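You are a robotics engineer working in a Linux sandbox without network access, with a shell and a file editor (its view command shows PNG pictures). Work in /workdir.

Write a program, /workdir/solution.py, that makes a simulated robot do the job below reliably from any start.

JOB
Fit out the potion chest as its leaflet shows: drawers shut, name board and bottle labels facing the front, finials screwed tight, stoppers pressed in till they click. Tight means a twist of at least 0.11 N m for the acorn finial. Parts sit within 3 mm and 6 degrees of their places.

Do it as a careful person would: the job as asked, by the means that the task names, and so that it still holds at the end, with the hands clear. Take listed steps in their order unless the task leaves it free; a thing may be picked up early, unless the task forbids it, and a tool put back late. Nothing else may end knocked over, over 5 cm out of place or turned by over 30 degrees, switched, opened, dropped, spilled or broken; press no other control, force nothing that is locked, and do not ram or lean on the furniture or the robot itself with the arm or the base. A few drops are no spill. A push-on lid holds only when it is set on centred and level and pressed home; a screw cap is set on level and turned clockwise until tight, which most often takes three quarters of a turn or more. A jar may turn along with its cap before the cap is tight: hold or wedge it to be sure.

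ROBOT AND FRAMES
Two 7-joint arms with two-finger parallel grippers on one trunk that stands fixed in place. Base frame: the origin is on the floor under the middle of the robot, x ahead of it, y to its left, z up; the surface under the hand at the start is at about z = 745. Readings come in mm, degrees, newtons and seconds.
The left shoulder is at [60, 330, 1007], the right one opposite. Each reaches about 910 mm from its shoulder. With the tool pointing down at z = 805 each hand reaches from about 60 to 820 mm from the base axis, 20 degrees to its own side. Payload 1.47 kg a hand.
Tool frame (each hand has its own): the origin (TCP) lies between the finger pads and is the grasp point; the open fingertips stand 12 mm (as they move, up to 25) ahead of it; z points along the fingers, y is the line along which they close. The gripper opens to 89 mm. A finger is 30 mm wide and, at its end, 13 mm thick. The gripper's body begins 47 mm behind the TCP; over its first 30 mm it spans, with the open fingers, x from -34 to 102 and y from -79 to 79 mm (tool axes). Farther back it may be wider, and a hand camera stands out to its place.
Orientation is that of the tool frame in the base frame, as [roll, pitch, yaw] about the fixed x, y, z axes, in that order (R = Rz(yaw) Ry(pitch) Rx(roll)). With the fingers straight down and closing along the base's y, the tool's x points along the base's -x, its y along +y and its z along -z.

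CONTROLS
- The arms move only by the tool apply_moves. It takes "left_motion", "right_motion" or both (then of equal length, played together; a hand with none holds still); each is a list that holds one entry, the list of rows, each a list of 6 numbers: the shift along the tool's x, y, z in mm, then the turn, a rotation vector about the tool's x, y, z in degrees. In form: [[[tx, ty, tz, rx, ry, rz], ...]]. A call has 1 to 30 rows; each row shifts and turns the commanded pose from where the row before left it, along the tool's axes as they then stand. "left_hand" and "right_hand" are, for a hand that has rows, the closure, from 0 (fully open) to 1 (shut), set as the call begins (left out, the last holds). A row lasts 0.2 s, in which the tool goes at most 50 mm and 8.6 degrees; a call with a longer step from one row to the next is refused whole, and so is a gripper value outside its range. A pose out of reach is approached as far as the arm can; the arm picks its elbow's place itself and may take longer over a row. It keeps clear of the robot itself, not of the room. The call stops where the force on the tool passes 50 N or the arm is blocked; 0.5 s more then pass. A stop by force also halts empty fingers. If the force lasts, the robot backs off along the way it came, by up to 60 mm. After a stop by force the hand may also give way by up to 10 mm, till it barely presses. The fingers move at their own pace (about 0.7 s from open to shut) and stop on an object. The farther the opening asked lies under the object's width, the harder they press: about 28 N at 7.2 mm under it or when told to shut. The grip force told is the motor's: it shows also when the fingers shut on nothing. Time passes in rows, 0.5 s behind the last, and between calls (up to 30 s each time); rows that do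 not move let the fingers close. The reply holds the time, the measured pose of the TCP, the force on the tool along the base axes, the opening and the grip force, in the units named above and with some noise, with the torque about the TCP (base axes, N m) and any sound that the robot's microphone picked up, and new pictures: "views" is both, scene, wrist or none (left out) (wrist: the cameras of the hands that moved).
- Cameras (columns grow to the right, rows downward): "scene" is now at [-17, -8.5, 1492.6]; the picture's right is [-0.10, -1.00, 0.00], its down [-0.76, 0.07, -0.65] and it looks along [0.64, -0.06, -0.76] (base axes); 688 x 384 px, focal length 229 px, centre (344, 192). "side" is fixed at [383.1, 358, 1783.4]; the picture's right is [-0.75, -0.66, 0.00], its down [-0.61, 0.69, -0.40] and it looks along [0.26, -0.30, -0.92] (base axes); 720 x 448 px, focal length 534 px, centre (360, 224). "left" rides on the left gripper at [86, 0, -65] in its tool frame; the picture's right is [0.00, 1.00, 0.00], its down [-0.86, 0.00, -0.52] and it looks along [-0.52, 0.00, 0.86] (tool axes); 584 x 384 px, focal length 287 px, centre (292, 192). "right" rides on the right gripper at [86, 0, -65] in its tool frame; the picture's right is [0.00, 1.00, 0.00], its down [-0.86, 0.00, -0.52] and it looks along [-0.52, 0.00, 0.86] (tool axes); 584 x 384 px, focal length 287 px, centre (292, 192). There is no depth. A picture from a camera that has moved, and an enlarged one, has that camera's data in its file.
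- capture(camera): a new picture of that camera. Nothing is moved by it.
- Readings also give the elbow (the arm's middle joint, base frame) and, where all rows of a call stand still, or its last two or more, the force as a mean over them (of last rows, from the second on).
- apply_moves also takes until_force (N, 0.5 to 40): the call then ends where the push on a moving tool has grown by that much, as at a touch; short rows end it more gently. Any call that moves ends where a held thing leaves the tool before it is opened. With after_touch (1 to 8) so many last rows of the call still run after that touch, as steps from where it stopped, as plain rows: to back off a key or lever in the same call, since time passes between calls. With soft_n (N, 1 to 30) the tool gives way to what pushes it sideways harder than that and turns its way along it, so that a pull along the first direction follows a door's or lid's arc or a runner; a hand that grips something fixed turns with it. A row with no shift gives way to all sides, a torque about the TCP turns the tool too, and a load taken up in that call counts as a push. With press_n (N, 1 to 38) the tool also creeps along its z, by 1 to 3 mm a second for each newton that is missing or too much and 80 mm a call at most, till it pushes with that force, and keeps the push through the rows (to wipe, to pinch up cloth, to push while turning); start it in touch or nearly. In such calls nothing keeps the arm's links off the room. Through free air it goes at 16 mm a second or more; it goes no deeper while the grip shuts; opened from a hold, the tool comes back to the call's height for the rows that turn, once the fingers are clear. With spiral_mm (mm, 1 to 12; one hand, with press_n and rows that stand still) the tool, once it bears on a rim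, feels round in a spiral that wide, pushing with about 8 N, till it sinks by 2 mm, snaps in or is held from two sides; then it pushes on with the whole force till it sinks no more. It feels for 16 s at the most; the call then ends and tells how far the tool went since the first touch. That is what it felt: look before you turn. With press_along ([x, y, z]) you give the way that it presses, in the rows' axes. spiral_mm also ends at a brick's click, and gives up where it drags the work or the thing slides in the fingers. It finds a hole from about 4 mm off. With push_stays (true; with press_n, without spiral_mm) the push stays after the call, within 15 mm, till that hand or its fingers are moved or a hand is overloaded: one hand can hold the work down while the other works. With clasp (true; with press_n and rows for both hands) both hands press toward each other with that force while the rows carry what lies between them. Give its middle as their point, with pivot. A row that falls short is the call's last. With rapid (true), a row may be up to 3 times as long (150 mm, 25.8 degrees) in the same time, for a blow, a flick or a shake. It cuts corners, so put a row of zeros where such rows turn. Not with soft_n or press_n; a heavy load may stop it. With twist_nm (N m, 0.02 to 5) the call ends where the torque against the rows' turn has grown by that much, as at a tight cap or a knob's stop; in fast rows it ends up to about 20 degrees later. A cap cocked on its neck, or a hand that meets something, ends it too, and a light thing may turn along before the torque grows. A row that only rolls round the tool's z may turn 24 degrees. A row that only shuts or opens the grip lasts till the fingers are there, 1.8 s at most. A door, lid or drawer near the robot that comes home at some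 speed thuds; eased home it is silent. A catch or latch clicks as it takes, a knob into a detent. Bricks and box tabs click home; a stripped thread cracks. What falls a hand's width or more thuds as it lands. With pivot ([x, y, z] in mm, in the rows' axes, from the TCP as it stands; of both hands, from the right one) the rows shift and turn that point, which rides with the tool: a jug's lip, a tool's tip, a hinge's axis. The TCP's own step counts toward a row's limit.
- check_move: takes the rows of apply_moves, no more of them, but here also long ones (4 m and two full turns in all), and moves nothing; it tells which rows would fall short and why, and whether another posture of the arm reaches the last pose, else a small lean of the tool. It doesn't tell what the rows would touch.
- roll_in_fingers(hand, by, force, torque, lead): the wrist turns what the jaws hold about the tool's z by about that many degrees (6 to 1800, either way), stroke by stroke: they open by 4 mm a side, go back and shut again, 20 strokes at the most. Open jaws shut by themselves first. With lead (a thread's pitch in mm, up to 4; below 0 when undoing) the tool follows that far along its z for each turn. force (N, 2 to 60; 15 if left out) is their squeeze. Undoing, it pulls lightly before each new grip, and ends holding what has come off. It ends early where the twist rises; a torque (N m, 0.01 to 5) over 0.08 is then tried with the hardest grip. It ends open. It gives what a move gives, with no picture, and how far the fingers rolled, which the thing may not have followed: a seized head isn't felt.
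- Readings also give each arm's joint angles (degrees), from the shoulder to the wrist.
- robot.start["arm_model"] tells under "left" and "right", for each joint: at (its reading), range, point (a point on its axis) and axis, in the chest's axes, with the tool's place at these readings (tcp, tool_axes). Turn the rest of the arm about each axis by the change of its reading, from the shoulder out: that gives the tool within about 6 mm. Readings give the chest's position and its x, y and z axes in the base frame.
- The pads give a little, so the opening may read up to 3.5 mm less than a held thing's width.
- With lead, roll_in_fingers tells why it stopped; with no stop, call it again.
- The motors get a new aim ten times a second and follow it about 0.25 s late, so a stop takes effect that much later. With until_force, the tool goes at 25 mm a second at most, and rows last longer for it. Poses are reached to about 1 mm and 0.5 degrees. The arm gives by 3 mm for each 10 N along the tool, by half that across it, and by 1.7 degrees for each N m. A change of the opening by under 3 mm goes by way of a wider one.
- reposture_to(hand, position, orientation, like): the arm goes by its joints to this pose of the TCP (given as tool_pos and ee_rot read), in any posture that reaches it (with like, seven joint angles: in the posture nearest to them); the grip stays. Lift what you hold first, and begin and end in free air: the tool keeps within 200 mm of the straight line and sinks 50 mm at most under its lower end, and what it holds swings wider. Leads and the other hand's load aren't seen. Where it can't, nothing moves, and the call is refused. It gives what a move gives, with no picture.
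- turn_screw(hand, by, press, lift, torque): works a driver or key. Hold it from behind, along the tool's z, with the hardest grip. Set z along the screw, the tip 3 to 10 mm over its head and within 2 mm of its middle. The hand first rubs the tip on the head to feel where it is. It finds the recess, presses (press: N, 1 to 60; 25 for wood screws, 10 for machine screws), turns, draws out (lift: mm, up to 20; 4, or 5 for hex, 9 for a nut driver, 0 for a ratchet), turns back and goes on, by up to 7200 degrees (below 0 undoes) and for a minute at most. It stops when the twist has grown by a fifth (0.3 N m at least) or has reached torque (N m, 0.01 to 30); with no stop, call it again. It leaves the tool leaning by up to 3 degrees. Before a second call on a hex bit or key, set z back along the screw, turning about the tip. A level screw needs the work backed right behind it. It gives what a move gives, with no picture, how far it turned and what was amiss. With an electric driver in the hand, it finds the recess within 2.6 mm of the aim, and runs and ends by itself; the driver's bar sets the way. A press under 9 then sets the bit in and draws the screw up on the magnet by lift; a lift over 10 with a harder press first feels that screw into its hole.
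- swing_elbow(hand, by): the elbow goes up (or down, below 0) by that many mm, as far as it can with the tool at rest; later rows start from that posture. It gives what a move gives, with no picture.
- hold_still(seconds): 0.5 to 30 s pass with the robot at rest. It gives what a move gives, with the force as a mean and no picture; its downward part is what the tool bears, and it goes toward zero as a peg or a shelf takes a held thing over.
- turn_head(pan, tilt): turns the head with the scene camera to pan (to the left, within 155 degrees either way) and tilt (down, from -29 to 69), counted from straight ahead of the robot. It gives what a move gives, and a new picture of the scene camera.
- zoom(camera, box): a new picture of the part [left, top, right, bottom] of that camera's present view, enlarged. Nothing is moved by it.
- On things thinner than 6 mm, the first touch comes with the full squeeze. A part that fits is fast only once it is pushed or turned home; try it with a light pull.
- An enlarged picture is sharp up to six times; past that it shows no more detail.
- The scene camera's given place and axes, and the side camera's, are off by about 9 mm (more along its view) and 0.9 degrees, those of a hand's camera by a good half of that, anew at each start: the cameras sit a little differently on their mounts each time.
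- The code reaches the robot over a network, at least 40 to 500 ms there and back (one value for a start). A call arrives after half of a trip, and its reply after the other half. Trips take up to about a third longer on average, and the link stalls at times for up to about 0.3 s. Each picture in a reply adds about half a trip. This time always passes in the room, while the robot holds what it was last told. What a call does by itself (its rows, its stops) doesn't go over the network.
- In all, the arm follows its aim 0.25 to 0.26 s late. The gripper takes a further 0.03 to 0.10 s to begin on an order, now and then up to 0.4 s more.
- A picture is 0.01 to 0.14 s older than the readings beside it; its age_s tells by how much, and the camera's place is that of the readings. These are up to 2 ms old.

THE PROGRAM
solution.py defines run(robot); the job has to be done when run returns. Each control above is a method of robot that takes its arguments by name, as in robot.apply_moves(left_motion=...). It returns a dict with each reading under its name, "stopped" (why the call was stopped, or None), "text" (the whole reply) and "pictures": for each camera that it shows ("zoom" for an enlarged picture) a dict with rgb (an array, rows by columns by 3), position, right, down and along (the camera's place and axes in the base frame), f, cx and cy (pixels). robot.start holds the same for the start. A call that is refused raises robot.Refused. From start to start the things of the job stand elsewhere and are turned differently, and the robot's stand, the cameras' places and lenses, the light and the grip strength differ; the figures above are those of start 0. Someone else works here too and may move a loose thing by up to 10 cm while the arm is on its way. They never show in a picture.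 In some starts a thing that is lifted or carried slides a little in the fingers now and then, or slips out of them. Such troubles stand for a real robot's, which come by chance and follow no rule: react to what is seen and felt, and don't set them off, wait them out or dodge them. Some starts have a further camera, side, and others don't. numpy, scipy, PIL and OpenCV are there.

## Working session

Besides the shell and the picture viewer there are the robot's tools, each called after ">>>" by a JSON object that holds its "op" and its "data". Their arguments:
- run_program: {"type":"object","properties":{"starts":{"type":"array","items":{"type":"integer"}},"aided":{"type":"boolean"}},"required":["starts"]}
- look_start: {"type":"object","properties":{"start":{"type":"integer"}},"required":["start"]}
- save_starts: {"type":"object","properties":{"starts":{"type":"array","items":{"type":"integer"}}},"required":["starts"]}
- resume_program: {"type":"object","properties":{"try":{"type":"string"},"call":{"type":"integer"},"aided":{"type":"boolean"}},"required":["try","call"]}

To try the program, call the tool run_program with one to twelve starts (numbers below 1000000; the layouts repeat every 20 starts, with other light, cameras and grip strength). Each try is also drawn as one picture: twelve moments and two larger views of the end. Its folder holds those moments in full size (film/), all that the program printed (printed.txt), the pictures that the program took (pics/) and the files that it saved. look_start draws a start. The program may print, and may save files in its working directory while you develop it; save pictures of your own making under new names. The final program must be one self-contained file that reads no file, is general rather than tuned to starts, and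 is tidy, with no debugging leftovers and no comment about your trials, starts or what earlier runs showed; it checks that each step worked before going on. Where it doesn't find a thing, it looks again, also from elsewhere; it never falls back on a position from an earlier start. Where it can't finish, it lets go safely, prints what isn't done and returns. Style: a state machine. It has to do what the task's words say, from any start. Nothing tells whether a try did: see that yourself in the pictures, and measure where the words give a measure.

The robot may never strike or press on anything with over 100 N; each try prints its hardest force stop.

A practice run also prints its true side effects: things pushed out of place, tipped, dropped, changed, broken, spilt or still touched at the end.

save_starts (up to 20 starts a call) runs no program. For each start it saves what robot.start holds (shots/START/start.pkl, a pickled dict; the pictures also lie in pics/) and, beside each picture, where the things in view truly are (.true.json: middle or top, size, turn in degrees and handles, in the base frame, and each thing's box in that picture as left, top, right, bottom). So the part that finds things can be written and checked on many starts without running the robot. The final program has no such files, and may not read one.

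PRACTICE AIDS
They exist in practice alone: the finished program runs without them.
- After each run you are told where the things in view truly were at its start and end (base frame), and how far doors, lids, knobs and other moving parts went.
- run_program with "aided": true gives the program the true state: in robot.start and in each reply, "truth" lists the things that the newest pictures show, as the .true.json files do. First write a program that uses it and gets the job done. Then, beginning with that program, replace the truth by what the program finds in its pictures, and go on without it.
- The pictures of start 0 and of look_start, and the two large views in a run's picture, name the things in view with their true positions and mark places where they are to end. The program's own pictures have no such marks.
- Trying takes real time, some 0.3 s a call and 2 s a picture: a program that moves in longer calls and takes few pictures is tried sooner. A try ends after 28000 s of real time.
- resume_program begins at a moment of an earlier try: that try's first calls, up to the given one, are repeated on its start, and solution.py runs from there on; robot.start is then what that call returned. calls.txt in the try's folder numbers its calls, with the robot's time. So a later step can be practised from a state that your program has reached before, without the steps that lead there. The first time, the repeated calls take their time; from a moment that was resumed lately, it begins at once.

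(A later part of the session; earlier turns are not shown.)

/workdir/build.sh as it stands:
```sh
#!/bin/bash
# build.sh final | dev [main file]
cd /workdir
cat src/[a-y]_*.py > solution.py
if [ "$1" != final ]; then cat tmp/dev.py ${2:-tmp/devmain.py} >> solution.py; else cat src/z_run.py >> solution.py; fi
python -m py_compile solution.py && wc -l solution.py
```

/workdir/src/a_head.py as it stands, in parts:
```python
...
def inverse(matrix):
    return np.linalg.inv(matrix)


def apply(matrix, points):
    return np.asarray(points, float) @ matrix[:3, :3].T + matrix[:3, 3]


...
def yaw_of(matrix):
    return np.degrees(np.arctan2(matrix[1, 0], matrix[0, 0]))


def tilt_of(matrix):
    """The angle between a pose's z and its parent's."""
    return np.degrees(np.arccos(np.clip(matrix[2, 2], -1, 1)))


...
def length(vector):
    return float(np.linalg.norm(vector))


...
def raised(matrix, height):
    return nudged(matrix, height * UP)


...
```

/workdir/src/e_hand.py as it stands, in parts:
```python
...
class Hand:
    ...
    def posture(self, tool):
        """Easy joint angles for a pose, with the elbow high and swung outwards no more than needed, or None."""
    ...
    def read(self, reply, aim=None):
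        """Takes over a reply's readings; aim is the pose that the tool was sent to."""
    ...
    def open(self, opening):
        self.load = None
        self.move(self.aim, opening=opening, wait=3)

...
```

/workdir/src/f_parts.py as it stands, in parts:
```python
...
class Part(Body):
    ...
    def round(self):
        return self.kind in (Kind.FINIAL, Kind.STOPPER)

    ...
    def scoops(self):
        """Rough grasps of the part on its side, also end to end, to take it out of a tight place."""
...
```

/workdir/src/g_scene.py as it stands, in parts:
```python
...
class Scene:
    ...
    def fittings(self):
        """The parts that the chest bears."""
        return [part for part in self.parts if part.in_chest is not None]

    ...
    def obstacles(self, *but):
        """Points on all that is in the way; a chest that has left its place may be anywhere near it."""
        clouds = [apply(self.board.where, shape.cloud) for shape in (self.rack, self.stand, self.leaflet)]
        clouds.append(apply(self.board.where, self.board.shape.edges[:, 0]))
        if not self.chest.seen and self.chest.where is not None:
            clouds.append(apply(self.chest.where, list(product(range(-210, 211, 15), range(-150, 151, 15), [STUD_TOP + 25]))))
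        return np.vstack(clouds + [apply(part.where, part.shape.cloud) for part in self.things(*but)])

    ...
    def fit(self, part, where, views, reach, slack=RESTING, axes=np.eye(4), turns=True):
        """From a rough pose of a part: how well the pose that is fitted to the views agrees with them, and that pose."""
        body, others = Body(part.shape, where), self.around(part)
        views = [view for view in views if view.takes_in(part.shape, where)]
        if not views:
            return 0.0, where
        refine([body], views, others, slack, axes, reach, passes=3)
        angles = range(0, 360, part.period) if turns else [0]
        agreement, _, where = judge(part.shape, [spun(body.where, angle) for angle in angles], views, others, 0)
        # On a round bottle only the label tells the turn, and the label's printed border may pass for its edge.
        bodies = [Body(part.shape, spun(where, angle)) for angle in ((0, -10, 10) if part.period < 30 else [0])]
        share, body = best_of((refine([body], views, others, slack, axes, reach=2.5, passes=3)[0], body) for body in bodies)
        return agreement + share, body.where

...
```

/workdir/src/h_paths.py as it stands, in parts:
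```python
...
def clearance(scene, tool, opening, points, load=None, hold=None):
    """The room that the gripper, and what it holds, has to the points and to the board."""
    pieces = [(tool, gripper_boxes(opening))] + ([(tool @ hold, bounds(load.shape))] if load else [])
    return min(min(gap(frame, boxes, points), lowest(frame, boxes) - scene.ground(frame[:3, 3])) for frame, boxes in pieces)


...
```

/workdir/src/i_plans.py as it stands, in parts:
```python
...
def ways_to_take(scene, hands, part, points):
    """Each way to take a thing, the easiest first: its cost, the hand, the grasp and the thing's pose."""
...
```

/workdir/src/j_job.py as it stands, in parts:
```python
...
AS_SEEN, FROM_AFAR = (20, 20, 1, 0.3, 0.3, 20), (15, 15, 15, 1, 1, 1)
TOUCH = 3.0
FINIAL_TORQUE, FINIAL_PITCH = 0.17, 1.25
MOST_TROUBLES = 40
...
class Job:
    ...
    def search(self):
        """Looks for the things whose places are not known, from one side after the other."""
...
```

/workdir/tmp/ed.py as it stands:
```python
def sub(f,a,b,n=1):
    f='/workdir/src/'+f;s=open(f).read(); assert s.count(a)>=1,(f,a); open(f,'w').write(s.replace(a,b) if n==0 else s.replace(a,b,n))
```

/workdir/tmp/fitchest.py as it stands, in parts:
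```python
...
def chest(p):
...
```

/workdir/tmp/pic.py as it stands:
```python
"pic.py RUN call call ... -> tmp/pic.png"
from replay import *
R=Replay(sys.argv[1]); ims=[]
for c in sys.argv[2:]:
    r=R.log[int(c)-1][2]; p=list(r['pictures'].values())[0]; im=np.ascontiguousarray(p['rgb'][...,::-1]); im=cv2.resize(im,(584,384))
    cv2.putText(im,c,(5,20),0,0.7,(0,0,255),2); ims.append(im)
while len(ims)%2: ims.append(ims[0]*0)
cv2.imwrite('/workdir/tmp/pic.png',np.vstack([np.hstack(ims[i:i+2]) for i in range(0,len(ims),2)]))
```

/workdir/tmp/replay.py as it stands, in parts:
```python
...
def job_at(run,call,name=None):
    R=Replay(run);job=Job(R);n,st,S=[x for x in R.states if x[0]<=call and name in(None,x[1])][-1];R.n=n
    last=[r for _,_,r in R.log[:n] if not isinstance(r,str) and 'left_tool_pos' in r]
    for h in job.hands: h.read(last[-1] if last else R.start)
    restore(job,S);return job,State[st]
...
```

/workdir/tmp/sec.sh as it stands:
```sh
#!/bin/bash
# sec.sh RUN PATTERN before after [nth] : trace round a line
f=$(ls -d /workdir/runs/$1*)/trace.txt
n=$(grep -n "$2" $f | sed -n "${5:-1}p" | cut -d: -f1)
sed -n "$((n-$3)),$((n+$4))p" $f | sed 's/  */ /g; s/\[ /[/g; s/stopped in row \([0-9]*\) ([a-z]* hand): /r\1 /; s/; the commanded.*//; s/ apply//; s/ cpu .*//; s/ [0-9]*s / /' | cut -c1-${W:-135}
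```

```bash
cd /workdir/tmp; cat > loose.py <<'EOF'
import re,sys,glob,numpy as np
for f in sorted(glob.glob(f'/workdir/runs/{sys.argv[1]}*/trace.txt')):
    L=open(f).read().split('\n');st=''
    for i,l in enumerate(L):
        if l.startswith('=='): st=' '.join(l.split()[1:-3]).replace('call ','')
        if l.startswith('      hold') and sys.argv[2] in L[i-1] and sys.argv[2] in L[i-2]:
            g=lambda l:(float(l.split('[')[0].split()[-1]),np.array(re.findall(r'\[(.*?)\]',l)[0].split(),float))
            a,b=g(L[i-2]),g(L[i-1])
            if np.linalg.norm(a[1]-b[1])>2.5 and b[0]-a[0]>0.03: print(f.split('/')[-2],st,a[0],b[0],b[1].round(1),' '.join(l.split()))
EOF
python loose.py 03[2367] finial | cut -c1-200; cat ../src/e_hand.py
```

```text
033_start115 ALIGN 257 right finial 1.14 1.22 [ 0.   1.4 -2.2] hold [ 0.09 -0.01 0. ] [-0. 0.02 0. ] true-est [-1.15 -0.46 0.89] 0 0
033_start119 ALIGN 216 left finial 1.23 1.28 [-0.1  1.8 -2.4] hold [0.05 0.05 0. ] [-0. 0.04 -0. ] true-est [ 0.01 0.75 -0.5 ] 0 0
033_start119 ALIGN 243 right finial 1.08 1.32 [-0.1  1.2 -4.3] hold [-1.16 0.11 4.29] [0.02 1.94 0.04] true-est [ 1.78 0.12 -1.68] 0 2
036_start101 ALIGN 286 right finial 1.06 1.12 [-0.1  2.  -3. ] hold [0.34 0.2 0. ] [ 0. -0.07 -0. ] true-est [-5.9 -0.27 4.26] 92 0
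036_start101 ALIGN 286 right finial 1.09 1.14 [ 0.2  2.2 -3. ] hold [ 0.04 -0.19 0. ] [ 0. -0.03 0. ] true-est [-5.72 0.24 4.48] 92 0
036_start101 SET_DOWN 363 right finial 0.85 0.95 [-0.1  1.8 -2.5] hold [-0.39 0.07 0. ] [ 0. -0.03 -0. ] true-est [-4.95 0.09 5.16] 92 0
036_start101 ALIGN 380 right finial 0.98 1.12 [ 0.2  2.1 -2.8] hold [-2.11 -0.16 2.78] [-0.1 0.7 -0.1] true-est [-3.57 -0.51 1.66] 91 1
036_start104 LIFT 258 left finial 1.01 1.22 [-0.   6.3  4.1] hold [-4.11 0.05 6.25] [-0.26 1.46 3.62] true-est [ 5.24 -1.7 -5.39] 102 91
036_start105 LIFT 251 left finial 0.56 0.83 [ 0.  -4.8  3.1] hold [ 4.79 -0.02 -3.07] [ 0.15 20.99 -0.37] true-est [-4.42 -0.12 7.88] 89 21
036_start105 SET_DOWN 253 left finial 0.79 0.99 [ 0.1  8.2 -5.5] hold [-5.63 -0.06 8.09] [-0.16 -0.36 0.29] true-est [ 0.41 0.25 -1.02] 68 0
036_start108 SET_DOWN 315 left finial 1.08 1.16 [0.2 7.2 5.3] hold [ 0.23 -0. 0. ] [-0. 0.04 0.03] true-est [-0.49 -0.32 1.01] 93 90
036_start108 LIFT 332 left finial 1.04 1.12 [0.3 6.9 5.4] hold [-0.02 0.02 0. ] [0. 0.06 0.03] true-est [ 0.06 -0.44 1.21] 93 90
036_start108 SET_DOWN 360 left finial 0.97 1.21 [0.4 7.  5.2] hold [-5.2 -0.4 7.02] [ 0.2 -9.23 -0.62] true-est [ 4.3 0.61 -5.61] 93 81
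036_start108 LIFT 382 left finial 1.0 1.22 [0.1 4.6 4.3] hold [-4.32 -0.09 4.6 ] [ -0.03 -11.51 -0.76] true-est [ 2.78 -0.12 -3. ] 92 78
036_start108 ALIGN 384 left finial 1.11 1.23 [0.  6.7 2.8] hold [-4.05 0.03 5.99] [ 0.1 3.83 -1.97] true-est [ 6.83 -0.3 -8.97] 14 4
036_start120 LIFT 291 left finial 0.97 1.05 [-0.1  6.2  4.6] hold [-0.14 0.14 0. ] [-0. -0.01 0.01] true-est [-0.92 0.35 0.8 ] 93 90
036_start120 SET_DOWN 334 left finial 1.08 1.18 [-0.   8.8  6. ] hold [0.2 0.05 0. ] [-0. 0.01 0. ] true-est [-0.29 0.21 0.8 ] 93 90
036_start120 LIFT 349 left finial 1.01 1.14 [0.4 6.7 5.1] hold [-5.09 -0.35 6.7 ] [ 0.07 -9.13 -0.18] true-est [ 3.94 0.22 -5.19] 93 81
036_start120 LIFT 399 left finial 0.85 1.02 [-0.5  1.1 -3.8] hold [-1.09 0.53 3.76] [-0.03 -5.52 -0.15] true-est [-2.7 -0.18 0.45] 93 6
037_start123 LIFT 240 left finial 1.04 1.08 [-0.5  4.3 -3.7] hold [-0.22 -0.44 0. ] [-0. -0.01 -0.01] true-est [-0.88 0.07 0.71] 93 90
037_start124 LIFT 331 right finial 0.84 1.15 [  0.3   7.6 -11. ] hold [-10.57 -0.23 8.09] [-0.13 -4.43 0.22] true-est [10.25 0.15 -8.39] 1 4
037_start125 LIFT 219 left finial 1.27 1.33 [-0.   1.4 -2.2] hold [-0.11 0.4 0. ] [-0. -0.03 -0. ] true-est [ 0.23 0.11 -0. ] 0 0
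037_start125 ALIGN 221 left finial 1.14 1.36 [ 0.   1.8 -3.3] hold [-2.7 -0.06 2.64] [ 0.09 -10.52 1. ] true-est [ 2.27 0.03 -2.22] 0 11
037_start125 SET_DOWN 338 right finial 0.94 1.11 [ 0.1  3.3 -6.7] hold [-4.17 0.07 6.15] [-0.15 -5.05 0.09] true-est [ 3.13 -0.31 -4.02] 6 5
037_start128 LIFT 266 left finial 1.08 1.19 [ 0.   1.4 -4.8] hold [-2.81 -0.01 4.15] [ 0.2 4.09 -0.03] true-est [ 3.36 0.09 -2.69] 93 86
037_start128 SET_DOWN 268 left finial 1.1 1.24 [ 0.2 -0.2  4.4] hold [ 3.02 0.2 -3.28] [ 0.04 -4.28 0.14] true-est [ 0.12 -0.14 0.4 ] 8 4


# ---------------------------------------------------------------------- arms

FULL_OPENING = 88.9
FULL_STRETCH, WRIST_LIMIT, LEAN_BACK_LIMIT = 638, 166, -60
WRIST_BACK, WRIST_OFFSET, ARM_RADIUS = 247, 76, 60
SWINGS = (0, 35, -35, 65, -65)


class Trouble(Exception):
    """A step did not go as planned."""


def pointing_down(place, yaw, lean=0.0):
    """A tool pose with the camera towards yaw; a lean tips the gripper's body towards the camera's side."""
    return upright(place, yaw) @ pose(turn=(0, lean, 0)) @ pose(turn=(180, 0, 0))


class Hand:
    """One arm with its gripper and camera, and the part that it holds."""

    def __init__(self, robot, side):
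        self.robot, self.side, self.sign = robot, side, 1 if side == "right" else -1
        self.eye, self.sounds = Eye(), ""
        self.load, self.origin, self.hold, self.held_width = None, None, None, 0.0
        self.askew = False      # whether the load has turned in the fingers, so that its pose is not known
        self.read(robot.start)
        self.camera = inverse(self.tool) @ camera_of(robot.start["pictures"][side])
        self.view(robot.start)

        model = robot.start["arm_model"][side]
        trunk = framed(robot.start["chest position"], robot.start["chest axes"])
        self.rest, self.rest_joints = trunk @ framed(model["tcp"], model["tool_axes"]), np.array(model["at"])
        self.limits = np.array(model["range"]).T
        self.points, self.axes = apply(trunk, model["point"]), unit(model["axis"] @ trunk[:3, :3].T)
        self.shoulder = self.points[0]
        self.twists = np.zeros((7, 4, 4))
        self.twists[:, :3, :3] = np.cross(np.eye(3), self.axes[:, None])
        self.twists[:, :3, 3] = np.cross(self.points, self.axes)

    def chain(self, joints):
        """The tool's pose at these joint angles, and a point on and the direction of each joint's axis."""
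        angles = np.radians(joints - self.rest_joints)[:, None, None]
        links = np.eye(4) + np.sin(angles) * self.twists + (1 - np.cos(angles)) * self.twists @ self.twists
        for index in range(1, 7):
            links[index] = links[index - 1] @ links[index]
        points, axes = (np.einsum("nij,nj->ni", links[:, :3, :3], rows) for rows in (self.points, self.axes))
        return links[6] @ self.rest, points + links[:, :3, 3], axes

    def forearm(self, joints):
        """Points along the middle of the wrist and of the forearm."""
        tool, points, _ = self.chain(joints)
        return np.vstack([np.linspace(apply(tool, (0, 0, -WRIST_BACK)), points[5], 3), np.linspace(points[5], points[3], 9)])

    def bearing(self, point):
        return np.degrees(np.arctan2(point[1] - self.shoulder[1], point[0] - self.shoulder[0]))

    def solve(self, tool, swing):
        """The joint angles that reach a pose with the third joint at swing, or None."""
        joints = np.array([self.sign * self.bearing(tool[:3, 3]) - swing / 2, 15, swing, 100, 0, 65, 0])
        joints[6] = self.sign * rotation_of(inverse(self.chain(joints)[0]) @ tool)[2]
        free = [0, 1, 3, 4, 5, 6]
        for _ in range(18):
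            now, points, axes = self.chain(joints)
            error = np.concatenate(difference(now, tool))
            if np.abs(error).max() < 0.2:
                joints[6] = wrap(joints[6])
                return joints
            slopes = np.c_[np.radians(np.cross(axes, now[:3, 3] - points)), axes][free]
            step = np.linalg.solve(slopes @ slopes.T + 0.002 * np.eye(6), slopes @ error)
            joints[free] += step * min(1, 20 / np.abs(step).max())
        return None

    def stretch(self, tool):
        """About how far from the shoulder the wrist is when the tool has this pose."""
        flange = apply(tool, (0, 0, -WRIST_BACK)) - self.shoulder
        along = flange @ tool[:3, 2]
        return np.hypot(along, length(flange - along * tool[:3, 2]) - WRIST_OFFSET)

    def at_ease(self, tool):
        """Whether a pose is in reach with some to spare, and without swinging the elbow out."""
        wrist = wrap(self.bearing(tool[:3, 3]) - yaw_of(tool))
        return abs(wrist) < WRIST_LIMIT - 4 and 260 < self.stretch(tool) < FULL_STRETCH - 14

    def reaches(self, tool):
        return self.at_ease(tool) or self.stretch(tool) < FULL_STRETCH - 4 and self.posture(tool) is not None

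    def posture(self, tool):
        """Easy joint angles for a pose, with the elbow high and swung outwards no more than needed, or None."""
        if self.stretch(tool) > FULL_STRETCH:
            return None
        for swing in SWINGS:
            joints = self.solve(tool, swing)
            if joints is None or abs(joints[6]) > WRIST_LIMIT or joints[1] < LEAN_BACK_LIMIT or swing * joints[1] < 0:
                continue
            within = ((joints > self.limits[0] + 5) & (joints < self.limits[1] - 5)).all()
            if within and self.chain(joints)[1][3, 2] > self.shoulder[2] + 40:
                return joints
        return None

    def read(self, reply, aim=None):
        """Takes over a reply's readings; aim is the pose that the tool was sent to."""
        side = self.side
        self.reply, self.stopped = reply, reply.get("stopped") or ""
        turn = Rotation.from_euler("xyz", reply[f"{side}_ee_rot"], degrees=True)
        self.tool = pose(reply[f"{side}_tool_pos"], turn.as_rotvec(degrees=True))
        self.joints, self.opening = np.array(reply[f"{side}_joint angles"]), reply[f"{side}_grip_width"]
        self.sounds += "".join(line for line in reply["text"].splitlines() if "heard" in line)
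        self.aim = self.tool if aim is None or self.stopped else aim
        if self.load:
            self.load.where = self.tool @ self.hold
            if self.opening < 0.6 * self.held_width or "held" in self.stopped:
                self.load.seen = False
                name, self.load = self.load.name, None
                raise Trouble(f"the {name} slipped out of the fingers")

    def view(self, reply):
        fingers = Body(finger_shape(round(self.opening)), self.tool)
        return View(reply["pictures"][self.side], self.tool @ self.camera, self.eye, [fingers])

    def look(self):
        """A picture that is taken at rest, together with the readings."""
        self.follow([self.aim], views="wrist")
        return self.view(self.reply)

    def reposture(self, tool, joints):
        """Takes the arm to a pose by its joints; where the robot declines that, along the same way in guarded steps."""
        angles = Rotation.from_matrix(tool[:3, :3]).as_euler("xyz", degrees=True)
        try:
            self.read(self.robot.reposture_to(hand=self.side, position=tool[:3, 3].tolist(), orientation=angles.tolist(),
                                              like=joints.tolist()), tool)
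        except self.robot.Refused:
            stops = [self.aim] + [self.chain(step)[0] for step in np.linspace(self.joints, joints, 12)[1:-1]] + [tool]
            self.follow([step for leg in zip(stops, stops[1:]) for step in between(*leg, 15, 5)], until_force=10)
        if length(self.tool[:3, 3] - tool[:3, 3]) > 8:
            raise Trouble(f"the {self.side} arm was stopped on its way")

    def follow(self, poses, opening=None, wait=0, **options):
        """Moves the tool through the poses; gives False where it was stopped short."""
        steps = [inverse(first) @ last for first, last in zip([self.aim] + poses, poses)]
        rows = [[*change[:3, 3].tolist(), *rotation_of(change).tolist()] for change in steps] + [[0] * 6] * wait
        if opening is not None:
            options[f"{self.side}_hand"] = float(np.clip(1 - opening / FULL_OPENING, 0, 1))
        for first in range(0, len(rows), 30):
            self.read(self.robot.apply_moves(**{f"{self.side}_motion": [rows[first:first + 30]]}, **options),
                      poses[-1])
            if self.stopped:
                return False
        return True

    def move(self, goal, step=15.0, **options):
        return self.follow(between(self.aim, goal, step, 4), **options)

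    def shift(self, offset, **options):
        return self.move(nudged(self.aim, offset), **options)

    def settle(self, goal, tolerance, way=UP):
        """Brings the tool to the goal, across a way, more exactly than one move does, by its readings."""
        shift, turn = difference(self.tool, goal)
        for attempt in range(12):
            if length(shift - 0.8 * (shift @ way) * way) < tolerance + 0.04 * attempt and length(turn) < 0.6 + 0.06 * attempt:
                return
            share = 1.0 if length(shift) > 2 else 0.6
            self.move(nudged(self.aim, share * shift, share * turn), step=5)
            shift, turn = difference(self.tool, goal)
        if length(shift) > 3:
            raise Trouble(f"the {self.side} hand does not get to its place")

    def open(self, opening):
        self.load = None
        self.move(self.aim, opening=opening, wait=3)

    def shut(self):
        self.move(self.aim, opening=0, wait=4)

    def take(self, body):
        """Notes that the fingers hold a body: where it was taken, its pose in the tool's axes and its width."""
        self.load, self.origin, self.hold = body, body.where, inverse(self.tool) @ body.where
        self.held_width, self.askew = self.opening, False

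    def regard(self, where):
        """Notes where the part in hand is seen to be."""
        self.load.where, self.hold = where, inverse(self.tool) @ where

    @property
    def grasp(self):
        return Grasp(inverse(self.hold), self.held_width)

    def roll(self, angle, **options):
        """Rolls the part between the fingers, and leaves them open; gives how far they rolled."""
        self.load = None
        self.read(self.robot.roll_in_fingers(hand=self.side, by=angle, **options))
        return self.reply["fingers rolled"]


def head_view(robot, point, half_width):
    """An enlarged view, by the head's camera, of what lies round a point."""
    x, y, z = point - robot.start["pictures"]["scene"]["position"]
    pan, tilt = np.degrees([np.arctan2(y, x), np.arctan2(-z, np.hypot(x, y))]).tolist()
    picture = robot.turn_head(pan=pan, tilt=tilt)["pictures"]["scene"]
    whole = View(picture, camera_of(picture), Eye(), [])
    middle, half = whole.project(point), half_width * whole.scale(point) * whole.size / whole.size[0]
    picture = robot.zoom(camera="scene", box=np.r_[middle - half, middle + half].round().tolist())["pictures"]["zoom"]
    return View(picture, camera_of(picture), Eye(), [])
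```

```bash
cd /workdir/tmp; cat ed.py; cat t28.py | head -30; cat ../src/h_paths.py; tail -12 ../runs/037_start121/trace.txt | cut -c1-150; tail -9 ../runs/037_start125/trace.txt | cut -c1-150; python pic.py 037_start121 $(grep "capture" ../runs/037_start121/trace.txt | tail -1 | cut -d' ' -f1) && cp pic.png pic1.png;  python pic.py 037_start125 $(grep "capture" ../runs/037_start125/trace.txt | tail -1 | cut -d' ' -f1); python - <<'EOF'
import cv2,numpy as np
a=cv2.imread('/workdir/tmp/pic1.png');b=cv2.imread('/workdir/tmp/pic.png');cv2.imwrite('/workdir/tmp/pic.png',np.hstack([a[:,:584],b[:,:584]]))
EOF
```

```text
def sub(f,a,b,n=1):
    f='/workdir/src/'+f;s=open(f).read(); assert s.count(a)>=1,(f,a); open(f,'w').write(s.replace(a,b) if n==0 else s.replace(a,b,n))
from t27 import *
for f in sys.argv[1:]:
    s,S,i=pickle.load(open(f,'rb'));sc,H=truescene(s);back(sc,S);part=sc.parts[i];pts=sc.obstacles(part)
    b=inverse(sc.board.where);print(f,part.name,part.where[:3,3],apply(b,part.where[:3,3]),round(yaw_of(b@part.where)),'chest',(b@sc.chest.where)[:2,3],round(yaw_of(b@sc.chest.where)))
    print('  near',[(p.name,apply(b,p.middle)[:2].round()) for p in sc.things(part) if length((p.middle-part.middle)[:2])<110])
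  
    t=time.time();print('  ',solve(sc,H,part,np.random.default_rng(0)),round(time.time()-t),flush=True)


# --------------------------------------------------------------------- paths

CLUTTER_HEIGHT = 70


def clearance(scene, tool, opening, points, load=None, hold=None):
    """The room that the gripper, and what it holds, has to the points and to the board."""
    pieces = [(tool, gripper_boxes(opening))] + ([(tool @ hold, bounds(load.shape))] if load else [])
    return min(min(gap(frame, boxes, points), lowest(frame, boxes) - scene.ground(frame[:3, 3])) for frame, boxes in pieces)


def arm_room(scene, hand, joints, points):
    """The room that the wrist and the forearm have to the points, and to what else may lie on the table."""
    middles = hand.forearm(joints)
    near = points[points[:, 2] > middles[:, 2].min() - ARM_RADIUS - 40]
    return cdist(middles, near).min(initial=middles[:, 2].min() - scene.level - CLUTTER_HEIGHT) - ARM_RADIUS


def lifted(hand, tool, height):
    """The pose raised to a height, and drawn in to the shoulder or turned as far as the arm needs, with its posture."""
    tool = raised(tool, max(height - tool[2, 3], 0))
    inwards = unit((hand.shoulder - tool[:3, 3]) * (1, 1, 0))
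    for distance, turn in product(range(0, 120, 15), (0, 8, -8, 16, -16)):
        drawn = nudged(tool, distance * inwards, turn * UP)
        joints = hand.posture(drawn)
        if joints is not None:
            return drawn, joints
    return None


def travel(scene, hand, goal):
    """Takes the hand to a pose in free air, by the lowest way on which it clears everything."""
    final = hand.posture(goal)
    if final is None:
        raise Trouble(f"the {hand.side} hand cannot reach its place")
    points = scene.obstacles(hand.load)

    def room(joints):
        """The room that the arm has in a posture, and the tool's place seen from above."""
        tool = hand.chain(joints)[0]
        return min(clearance(scene, tool, hand.opening, points, hand.load, hand.hold),
                   arm_room(scene, hand, joints, points)), tool[:2, 3]

    def clear(first, last, margin):
        """Whether a leg keeps the margin, or above a tight end as much room as that end has."""
        count = int(np.abs((last - first) * (6, 6, 4, 4, 3, 3, 1)).max() / 8) + 2
        return all(there >= min(margin, *(least - 3 + 0.1 * length(place - end) for least, end in ends))
                   for there, place in map(room, np.linspace(first, last, count)[1:-1]))

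    def stairs(tool, height):
        heights = np.linspace(tool[2, 3], height, max(int((height - tool[2, 3] + 95) / 100), 0) + 1)
        return [lifted(hand, tool, step) for step in heights[1:]]

    ends = [room(hand.joints), room(final)]
    for margin, height in product((15, 5), np.arange(min(hand.tool[2, 3], goal[2, 3]), scene.level + 420, 20)):
        stops = stairs(hand.tool, height) + stairs(goal, height)[::-1] + [(goal, final)]
        if any(stop is None for stop in stops):
            continue
        postures = [hand.joints] + [joints for _, joints in stops]
        if all(clear(first, last, margin) for first, last in zip(postures, postures[1:])):
            for tool, joints in stops:
                if abs(joints[0] - hand.joints[0]) > 55:
                    halfway = (joints + hand.joints) / 2
                    hand.reposture(hand.chain(halfway)[0], halfway)
                hand.reposture(tool, joints)
            return
    raise Trouble(f"there is no clear way for the {hand.side} hand")


def swaying(sway):
    """Poses of the name board that sink past the posts' tops while each of its ends sways to a beat of its own."""
    beats = np.arange(1, 61)
    width = sway * np.interp(beats, (0, 35, 54, 60), (0.2, 1, 1, 0))
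    along, left, right = 0.6 * width * np.sin(0.45 * beats), width * np.sin(0.7 * beats), width * np.sin(0.95 * beats)
    return [upright((x, (first + last) / 2, 1.5 - 0.15 * beat), np.degrees((last - first) / (2 * POST_X)))
            for beat, x, first, last in zip(beats, along, left, right)]


def parking(hand):
    """Where an idle hand waits, beside its own shoulder."""
    return pointing_down(hand.shoulder + (270, -160 * hand.sign, 90), 100 * hand.sign)


def vantage(scene, hand, point, wrist, lean, distance):
    """A pose, clear of everything, from which the hand's camera looks at a point; wrist is its last joint's angle."""
    points = scene.obstacles(hand.load)
    turn = pointing_down((0, 0, 0), hand.bearing(point) - hand.sign * wrist, lean)
    for farther in range(0, 200, 25):
        tool = pose(point - apply(turn @ hand.camera, (0, 0, distance + farther))) @ turn
        if hand.posture(tool) is not None and clearance(scene, tool, hand.opening, points) > 35:
            return tool
    return None
694 1750s repos r [ 312.9 -454.3 1061.6] F [ 0.2 -0.2 -0.2] w 88.8 J7 36.9  ['stops so far: 1, the hardest at 53 N']
695 1752s repos r [ 455.2 -203.7  999.8] F [ 0.1 -0.9 -0.4] w 88.5 J7 11.8  ['stops so far: 1, the hardest at 53 N']
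696 capture right  
697 1760s apply r [ 455.7 -202.8  999.9] F [ 0.2  0.1 -0.5] w 88.9 J7 11.9  ['stops so far: 1, the hardest at 53 N']
698 1762s repos r [ 479.4 -127.1  970.2] F [-0.6  1.1 -0.1] w 88.9 J7 17.3  ['stops so far: 1, the hardest at 53 N']
699 capture right  
      fit red bottle's stopper 0.52 [ 3.33 -0.   -2.36] [ 0.  -1.8  0. ] @ [ 271.78 -297.32  764.51] -148.2
      fit red bottle's stopper 1.12 [1.4  0.   0.74] [ 0.   -1.04  0.  ] @ [ 288.91 -373.    764.51] 46.0
== CHOOSE call 699 red bottle's stopper right cpu 186
== GIVE_UP call 699 red bottle's stopper right cpu 186
== FINISH call 699 red bottle's stopper right cpu 186
700 1771s repos r [ 329.8 -489.7 1096.7] F [ 0.3  0.3 -0.4] w 88.5 J7 -129.9  ['stops so far: 1, the hardest at 53 N']
404 capture right  
      fit left finial 1.02 [-2.41 -0.72  0.  ] [-0.   0.  -1.5] @ [ 653.39 -112.26  761.46] 87.3
      fit left finial 1.02 [-0.72 -0.43 -0.  ] [-0.   -0.    2.28] @ [ 650.82 -112.5   761.46] 2.3
      fit left finial 1.45 [0.41 0.   0.34] [-0.    9.11  0.  ] @ [ 652.46 -108.68  757.96] 5.9
== CHOOSE call 404 left finial right cpu 143
== GIVE_UP call 404 left finial right cpu 144
== FINISH call 404 left finial right cpu 144
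405 1061s repos r [ 646.1 -110.3  944.9] F [-0.2 -1.3 -0.3] w 37.7 J7 21.4  
406 1065s repos r [ 329.6 -490.2 1096.8] F [ 0.   0.4 -0.9] w 37.7 J7 -130.7  
```

View /workdir/tmp/pic.png

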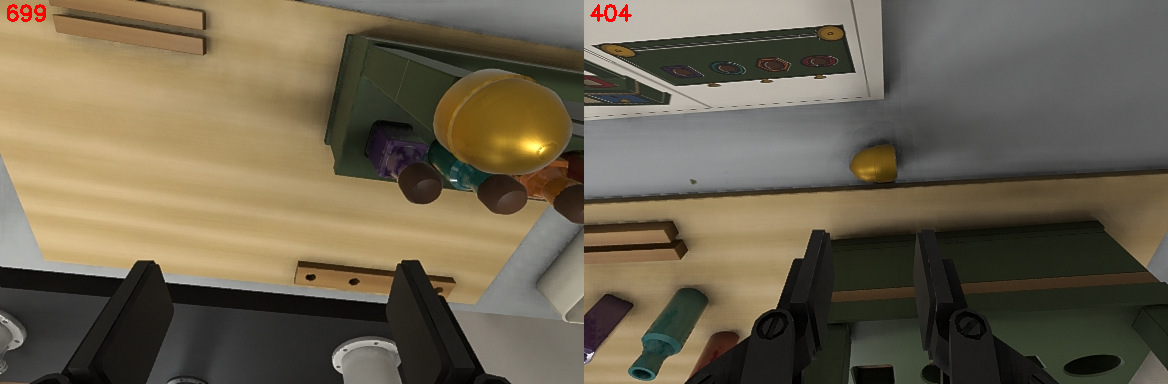

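```bash
cd /workdir; W=150 tmp/sec.sh 037_start121 "stops so far" 14 6; echo ...; W=150 tmp/sec.sh 037_start121 "FORCED DROP red" 2 70 | grep -v "^[0-9]* [lr] " | sed "s/ F \[.*//"
```

```text
392 capture right [('teal potion ', [471.0, -98.0, 769.0], -37.0, 90)] 
 fit teal bottle 0.98 [-0.01 0.67 -0.14] [0.55 0.05 -10. ] @ [471.53 -97.97 769.5 ] 142.7
393 r [476.2 -86.1 786.8] F [-3. -0.5 5.6] w 39.4 J7 -4.5 
394 r [476.6 -86.4 786.5] F [-6.6 -1.1 13.8] w 39.6 J7 -4.9 
395 r [476.6 -86.4 786.5] F [-7.9 -1.1 18.8] w 39.6 J7 -4.6 
396 r [476.7 -86.5 786.3] F [-7.7 -1.5 22.4] w 39.6 J7 -4.7 
397 r [477. -86.7 786.1] F [-7.7 -1.8 25.8] w 40.3 J7 -4.8 
398 r [476.9 -86.6 786.2] F [-8.8 -0.3 29.6] w 40.3 J7 -4.7 
399 r [476.7 -86.3 786. ] F [-8.8 0.1 32.3] w 40.3 J7 -4.6 
400 r [476.8 -86.5 785.9] F [-10.9 0. 37.8] w 40.3 J7 -4.8 
401 r [475.9 -85.9 785.9] F [-11.4 0.4 41.4] w 40.3 J7 -4.3 
402 r [476.7 -86.4 785.8] F [-13.5 -0.7 43.9] w 40.9 J7 -4.9 
403 r [476.8 -86.4 785.7] F [-13.7 0.8 45.4] w 41.1 J7 -5.1 
404 r [476.5 -86.1 785.8] F [-15.3 0.5 46.6] w 41.1 J7 -4.6 
405 r [474.6 -84.1 785.9] F [-0.7 -3.2 4.1] w 38.8 J7 -5.3 ['stops so far: 1, the hardest at 53 N', 'r1 the force on the tool passed its limit ']
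 TROUBLE the fingers did not shut on the teal bottle as they should
== RECOVER call 405 teal bottle right
406 r [475. -84.3 786.7] F [-0.6 -0.4 -0.8] w 50.8 J7 -5.0 ['stops so far: 1, the hardest at 53 N']
407 r [474.9 -84.2 845.9] F [-0.2 -0.2 -0.5] w 50.8 J7 -6.3 12 ['stops so far: 1, the hardest at 53 N']
== CHOOSE call 407 teal bottle right
== SEARCH call 407 teal bottle right
...
 FORCED DROP red bottle's stopper
== RECOVER call 665 red bottle's stopper right
== CHOOSE call 666 red bottle's stopper right
== SEARCH call 666 red bottle's stopper right
668 repos r [272.3 -212.9 1024.6]
669 capture right 
 fit red bottle's stopper 0.87 [-1.68 1.55 -0. ] [0. 0. -1.02] @ [449.16 -262.41 767.36] -1.0
 fit red bottle's stopper 0.98 [0.57 -0. 0.34] [-0. -1.74 0. ] @ [458.72 -264.63 764.51] 76.7
 fit red bottle's stopper 0.70 [-0.13 -0. -0.58] [0. -1.6 -0. ] @ [271.28 -365.99 764.51] 1.6
671 repos r [297.3 -155.1 946.3]
672 capture right 
 fit red bottle's stopper 0.93 [0.07 0.17 -0. ] [0. 0. -2.36] @ [449.08 -262.15 767.36] -2.4
 fit red bottle's stopper 1.01 [0.19 -0. -1.15] [-0. -6.64 -0. ] @ [458.12 -266.14 764.51] 66.6
 fit red bottle's stopper 0.56 [-0.1 -0. -0.68] [0. -3.15 -0. ] @ [271.43 -303.99 764.51] -11.8
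 fit red bottle's stopper 0.88 [0.36 0. -0.41] [0. 4.33 0. ] @ [274.93 -183.37 764.51] 100.7
 fit red bottle's stopper 0.67 [-0.26 -0. -0.72] [0. -3.18 -0. ] @ [271.96 -246.86 764.51] 18.2
674 repos r [297.9 20.5 946.3]
675 capture right 
 fit red bottle's stopper 1.09 [0.67 -1.62 -0. ] [-0. 0. -0.9] @ [449.44 -260.5 767.36] -0.9
 fit red bottle's stopper 1.05 [-0.27 -0. -4.57] [0. -6.37 0. ] @ [458.66 -269.68 764.51] 51.4
677 repos r [344.4 -288.4 969.9]
678 capture right 
 fit red bottle's stopper 1.04 [1.11 0.85 -0. ] [0. 0. 2.34] @ [451.52 -263.35 767.36] 2.3
 fit red bottle's stopper 1.10 [0.42 0. 0.06] [-0. -1.81 -0. ] @ [457.84 -264.25 764.51] 76.8
680 repos r [407. 37.3 946.2]
681 capture right 
683 repos r [409.5 -273.8 946.3]
684 capture right 
 fit red bottle's stopper 0.96 [1.71 0.54 -0. ] [0. -0. 3.22] @ [451.65 -263.16 767.36] 3.2
 fit red bottle's stopper 1.05 [0.4 0. -0.25] [0. -1.19 -0. ] @ [457.27 -264.35 764.51] 76.2
686 repos r [357.4 -82.1 949.9]
687 repos r [198.4 68.8 945.7]
688 capture right 
 fit red bottle's stopper 1.09 [-0.71 -0.76 -0. ] [-0. -0. 1.08] @ [448.4 -258.26 767.36] 1.1
 fit red bottle's stopper 1.05 [-1.34 -0. 0.54] [0. 2.02 0. ] @ [458.37 -268.9 764.51] 43.0
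 fit red bottle's stopper 0.67 [-2. -0. 2.83] [-0. -0.17 0. ] @ [268.73 -234.18 764.51] 120.2
690 repos r [349.6 -354.8 1015.8]
691 repos r [134.9 -475.4 1050. ]
692 capture right 
 fit red bottle's stopper 0.81 [-0.34 0.54 0. ] [0. 0. 0.27] @ [448.37 -267.11 767.36] 0.3
 fit red bottle's stopper 0.81 [-0.79 -0. -1.03] [0. 6.92 -0. ] @ [454.04 -259.61 764.51] -171.9
 fit red bottle's stopper 0.61 [-1.6 -0. -5.25] [0. 4.23 -0. ] @ [277.17 -372.63 764.51] 85.8
694 repos r [312.9 -454.3 1061.6]
695 repos r [455.2 -203.7 999.8]
696 capture right 
698 repos r [479.4 -127.1 970.2]
699 capture right 
 fit red bottle's stopper 0.52 [3.33 -0. -2.36] [0. -1.8 0. ] @ [271.78 -297.32 764.51] -148.2
 fit red bottle's stopper 1.12 [1.4 0. 0.74] [0. -1.04 0. ] @ [288.91 -373. 764.51] 46.0
== CHOOSE call 699 red bottle's stopper right
== GIVE_UP call 699 red bottle's stopper right
== FINISH call 699 red bottle's stopper right
700 repos r [329.8 -489.7 1096.7]
```

```bash
cd /workdir/tmp; python - <<'EOF'
from ed import sub
sub('g_scene.py',"((0, -10, 10) if part.period < 30 else [0])]","((0, -10, 10) if part.period < 30 and tilt_of(where) < 45 else [0])]")
sub('e_hand.py','''        self.sounds += ""''','''        self.force = length(reply[f"{side}_wrist_force"])
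        self.sounds += ""''')
sub('e_hand.py','''        """Brings the tool to the goal, across a way, more exactly than one move does, by its readings."""''','''        """Brings the tool to the goal, across a way, more exactly than one move does, unless it touches something."""''')
sub('e_hand.py','''                return
            share =''','''                return
            if self.force > 2 * TOUCH:
                break
            share =''')
sub('e_hand.py','FULL_OPENING = 88.9\n','FULL_OPENING = 88.9\nTOUCH = 3.0\n')
sub('j_job.py','TOUCH = 3.0\n','')
EOF
cd ..; ./build.sh dev; cd tmp; cat > t32.py <<'EOF'
from replay import *
job,st=job_at('037_start125',404,'CHOOSE');sc=job.scene;p=sc.parts[4]
print(p.where.round(2),p.tries,sc.chest.tries,sc.chest.middle,apply(inverse(sc.board.where),p.middle))
pts=sc.obstacles(p)
w=ways_to_take(sc,job.hands,p,pts);print(len(w),[(round(c,1),h.side,g.rough) for c,h,g,_ in w[:5]])
w=ways_to_take(sc,job.hands,p,sc.obstacles(p,sc.chest,*sc.fittings()));print(len(w),[(round(c,1),h.side,g.rough) for c,h,g,_ in w[:5]])
for g in p.scoops()[:20]:
    t=p.where@g.tool;print(round(yaw_of(t)),round(180-tilt_of(t)),round(g.width),[round(clearance(sc,x,g.width+8,pts),1) for x in (t,raised(t,78))],[h.posture(t) is not None for h in job.hands])
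EOF
python t32.py; grep -n "def length" -A3 ../src/a_head.py; grep -h "^[0-9]" ../runs/033*/trace.txt | python -c "
import sys,re,numpy as np
F=[np.linalg.norm(np.array(m.group(1).split(),float)) for l in sys.stdin for m in [re.search(r'repos.* F \[(.*?)\]',l)] if m]
print(len(F),np.percentile(F,[50,90,99,99.9,100]))"
```

```text
2247 solution.py
[[   0.99   -0.     -0.1   654.16]
 [   0.1     0.      0.99 -125.1 ]
 [   0.     -1.      0.    757.96]
 [   0.      0.      0.      1.  ]] 3 2 [ 541.39 -179.95  854.18] [ 73.55 191.74   4.01]
0 []
0 []
96 0 26 [np.float64(0.0), np.float64(0.0)] [False, True]
-84 0 26 [np.float64(0.0), np.float64(0.0)] [False, True]
-174 0 33 [np.float64(0.0), np.float64(0.0)] [False, True]
6 0 33 [np.float64(0.0), np.float64(5.1)] [False, True]
96 18 26 [np.float64(0.0), np.float64(0.0)] [True, True]
-84 18 26 [np.float64(0.0), np.float64(0.0)] [False, True]
-174 18 33 [np.float64(0.0), np.float64(0.0)] [True, True]
6 18 33 [np.float64(0.0), np.float64(0.0)] [False, True]
96 18 26 [np.float64(0.0), np.float64(0.0)] [False, True]
-84 18 26 [np.float64(0.0), np.float64(0.0)] [True, True]
-174 18 33 [np.float64(0.0), np.float64(0.0)] [False, True]
6 18 33 [np.float64(0.0), np.float64(0.0)] [True, True]
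96 34 26 [np.float64(0.0), np.float64(0.0)] [True, True]
-84 34 26 [np.float64(0.0), np.float64(0.0)] [False, True]
-174 34 33 [np.float64(0.0), np.float64(0.0)] [True, True]
6 34 33 [np.float64(0.0), np.float64(0.0)] [False, False]
96 34 26 [np.float64(0.0), np.float64(0.0)] [False, True]
-84 34 26 [np.float64(0.0), np.float64(0.0)] [True, True]
-174 34 33 [np.float64(0.0), np.float64(0.0)] [False, False]
6 34 33 [np.float64(0.0), np.float64(0.0)] [True, True]
87:def length(vector):
88-    return float(np.linalg.norm(vector))
89-
90-
1577 [0.81240384 1.3453624  1.77886154 2.29283341 2.40831892]
```

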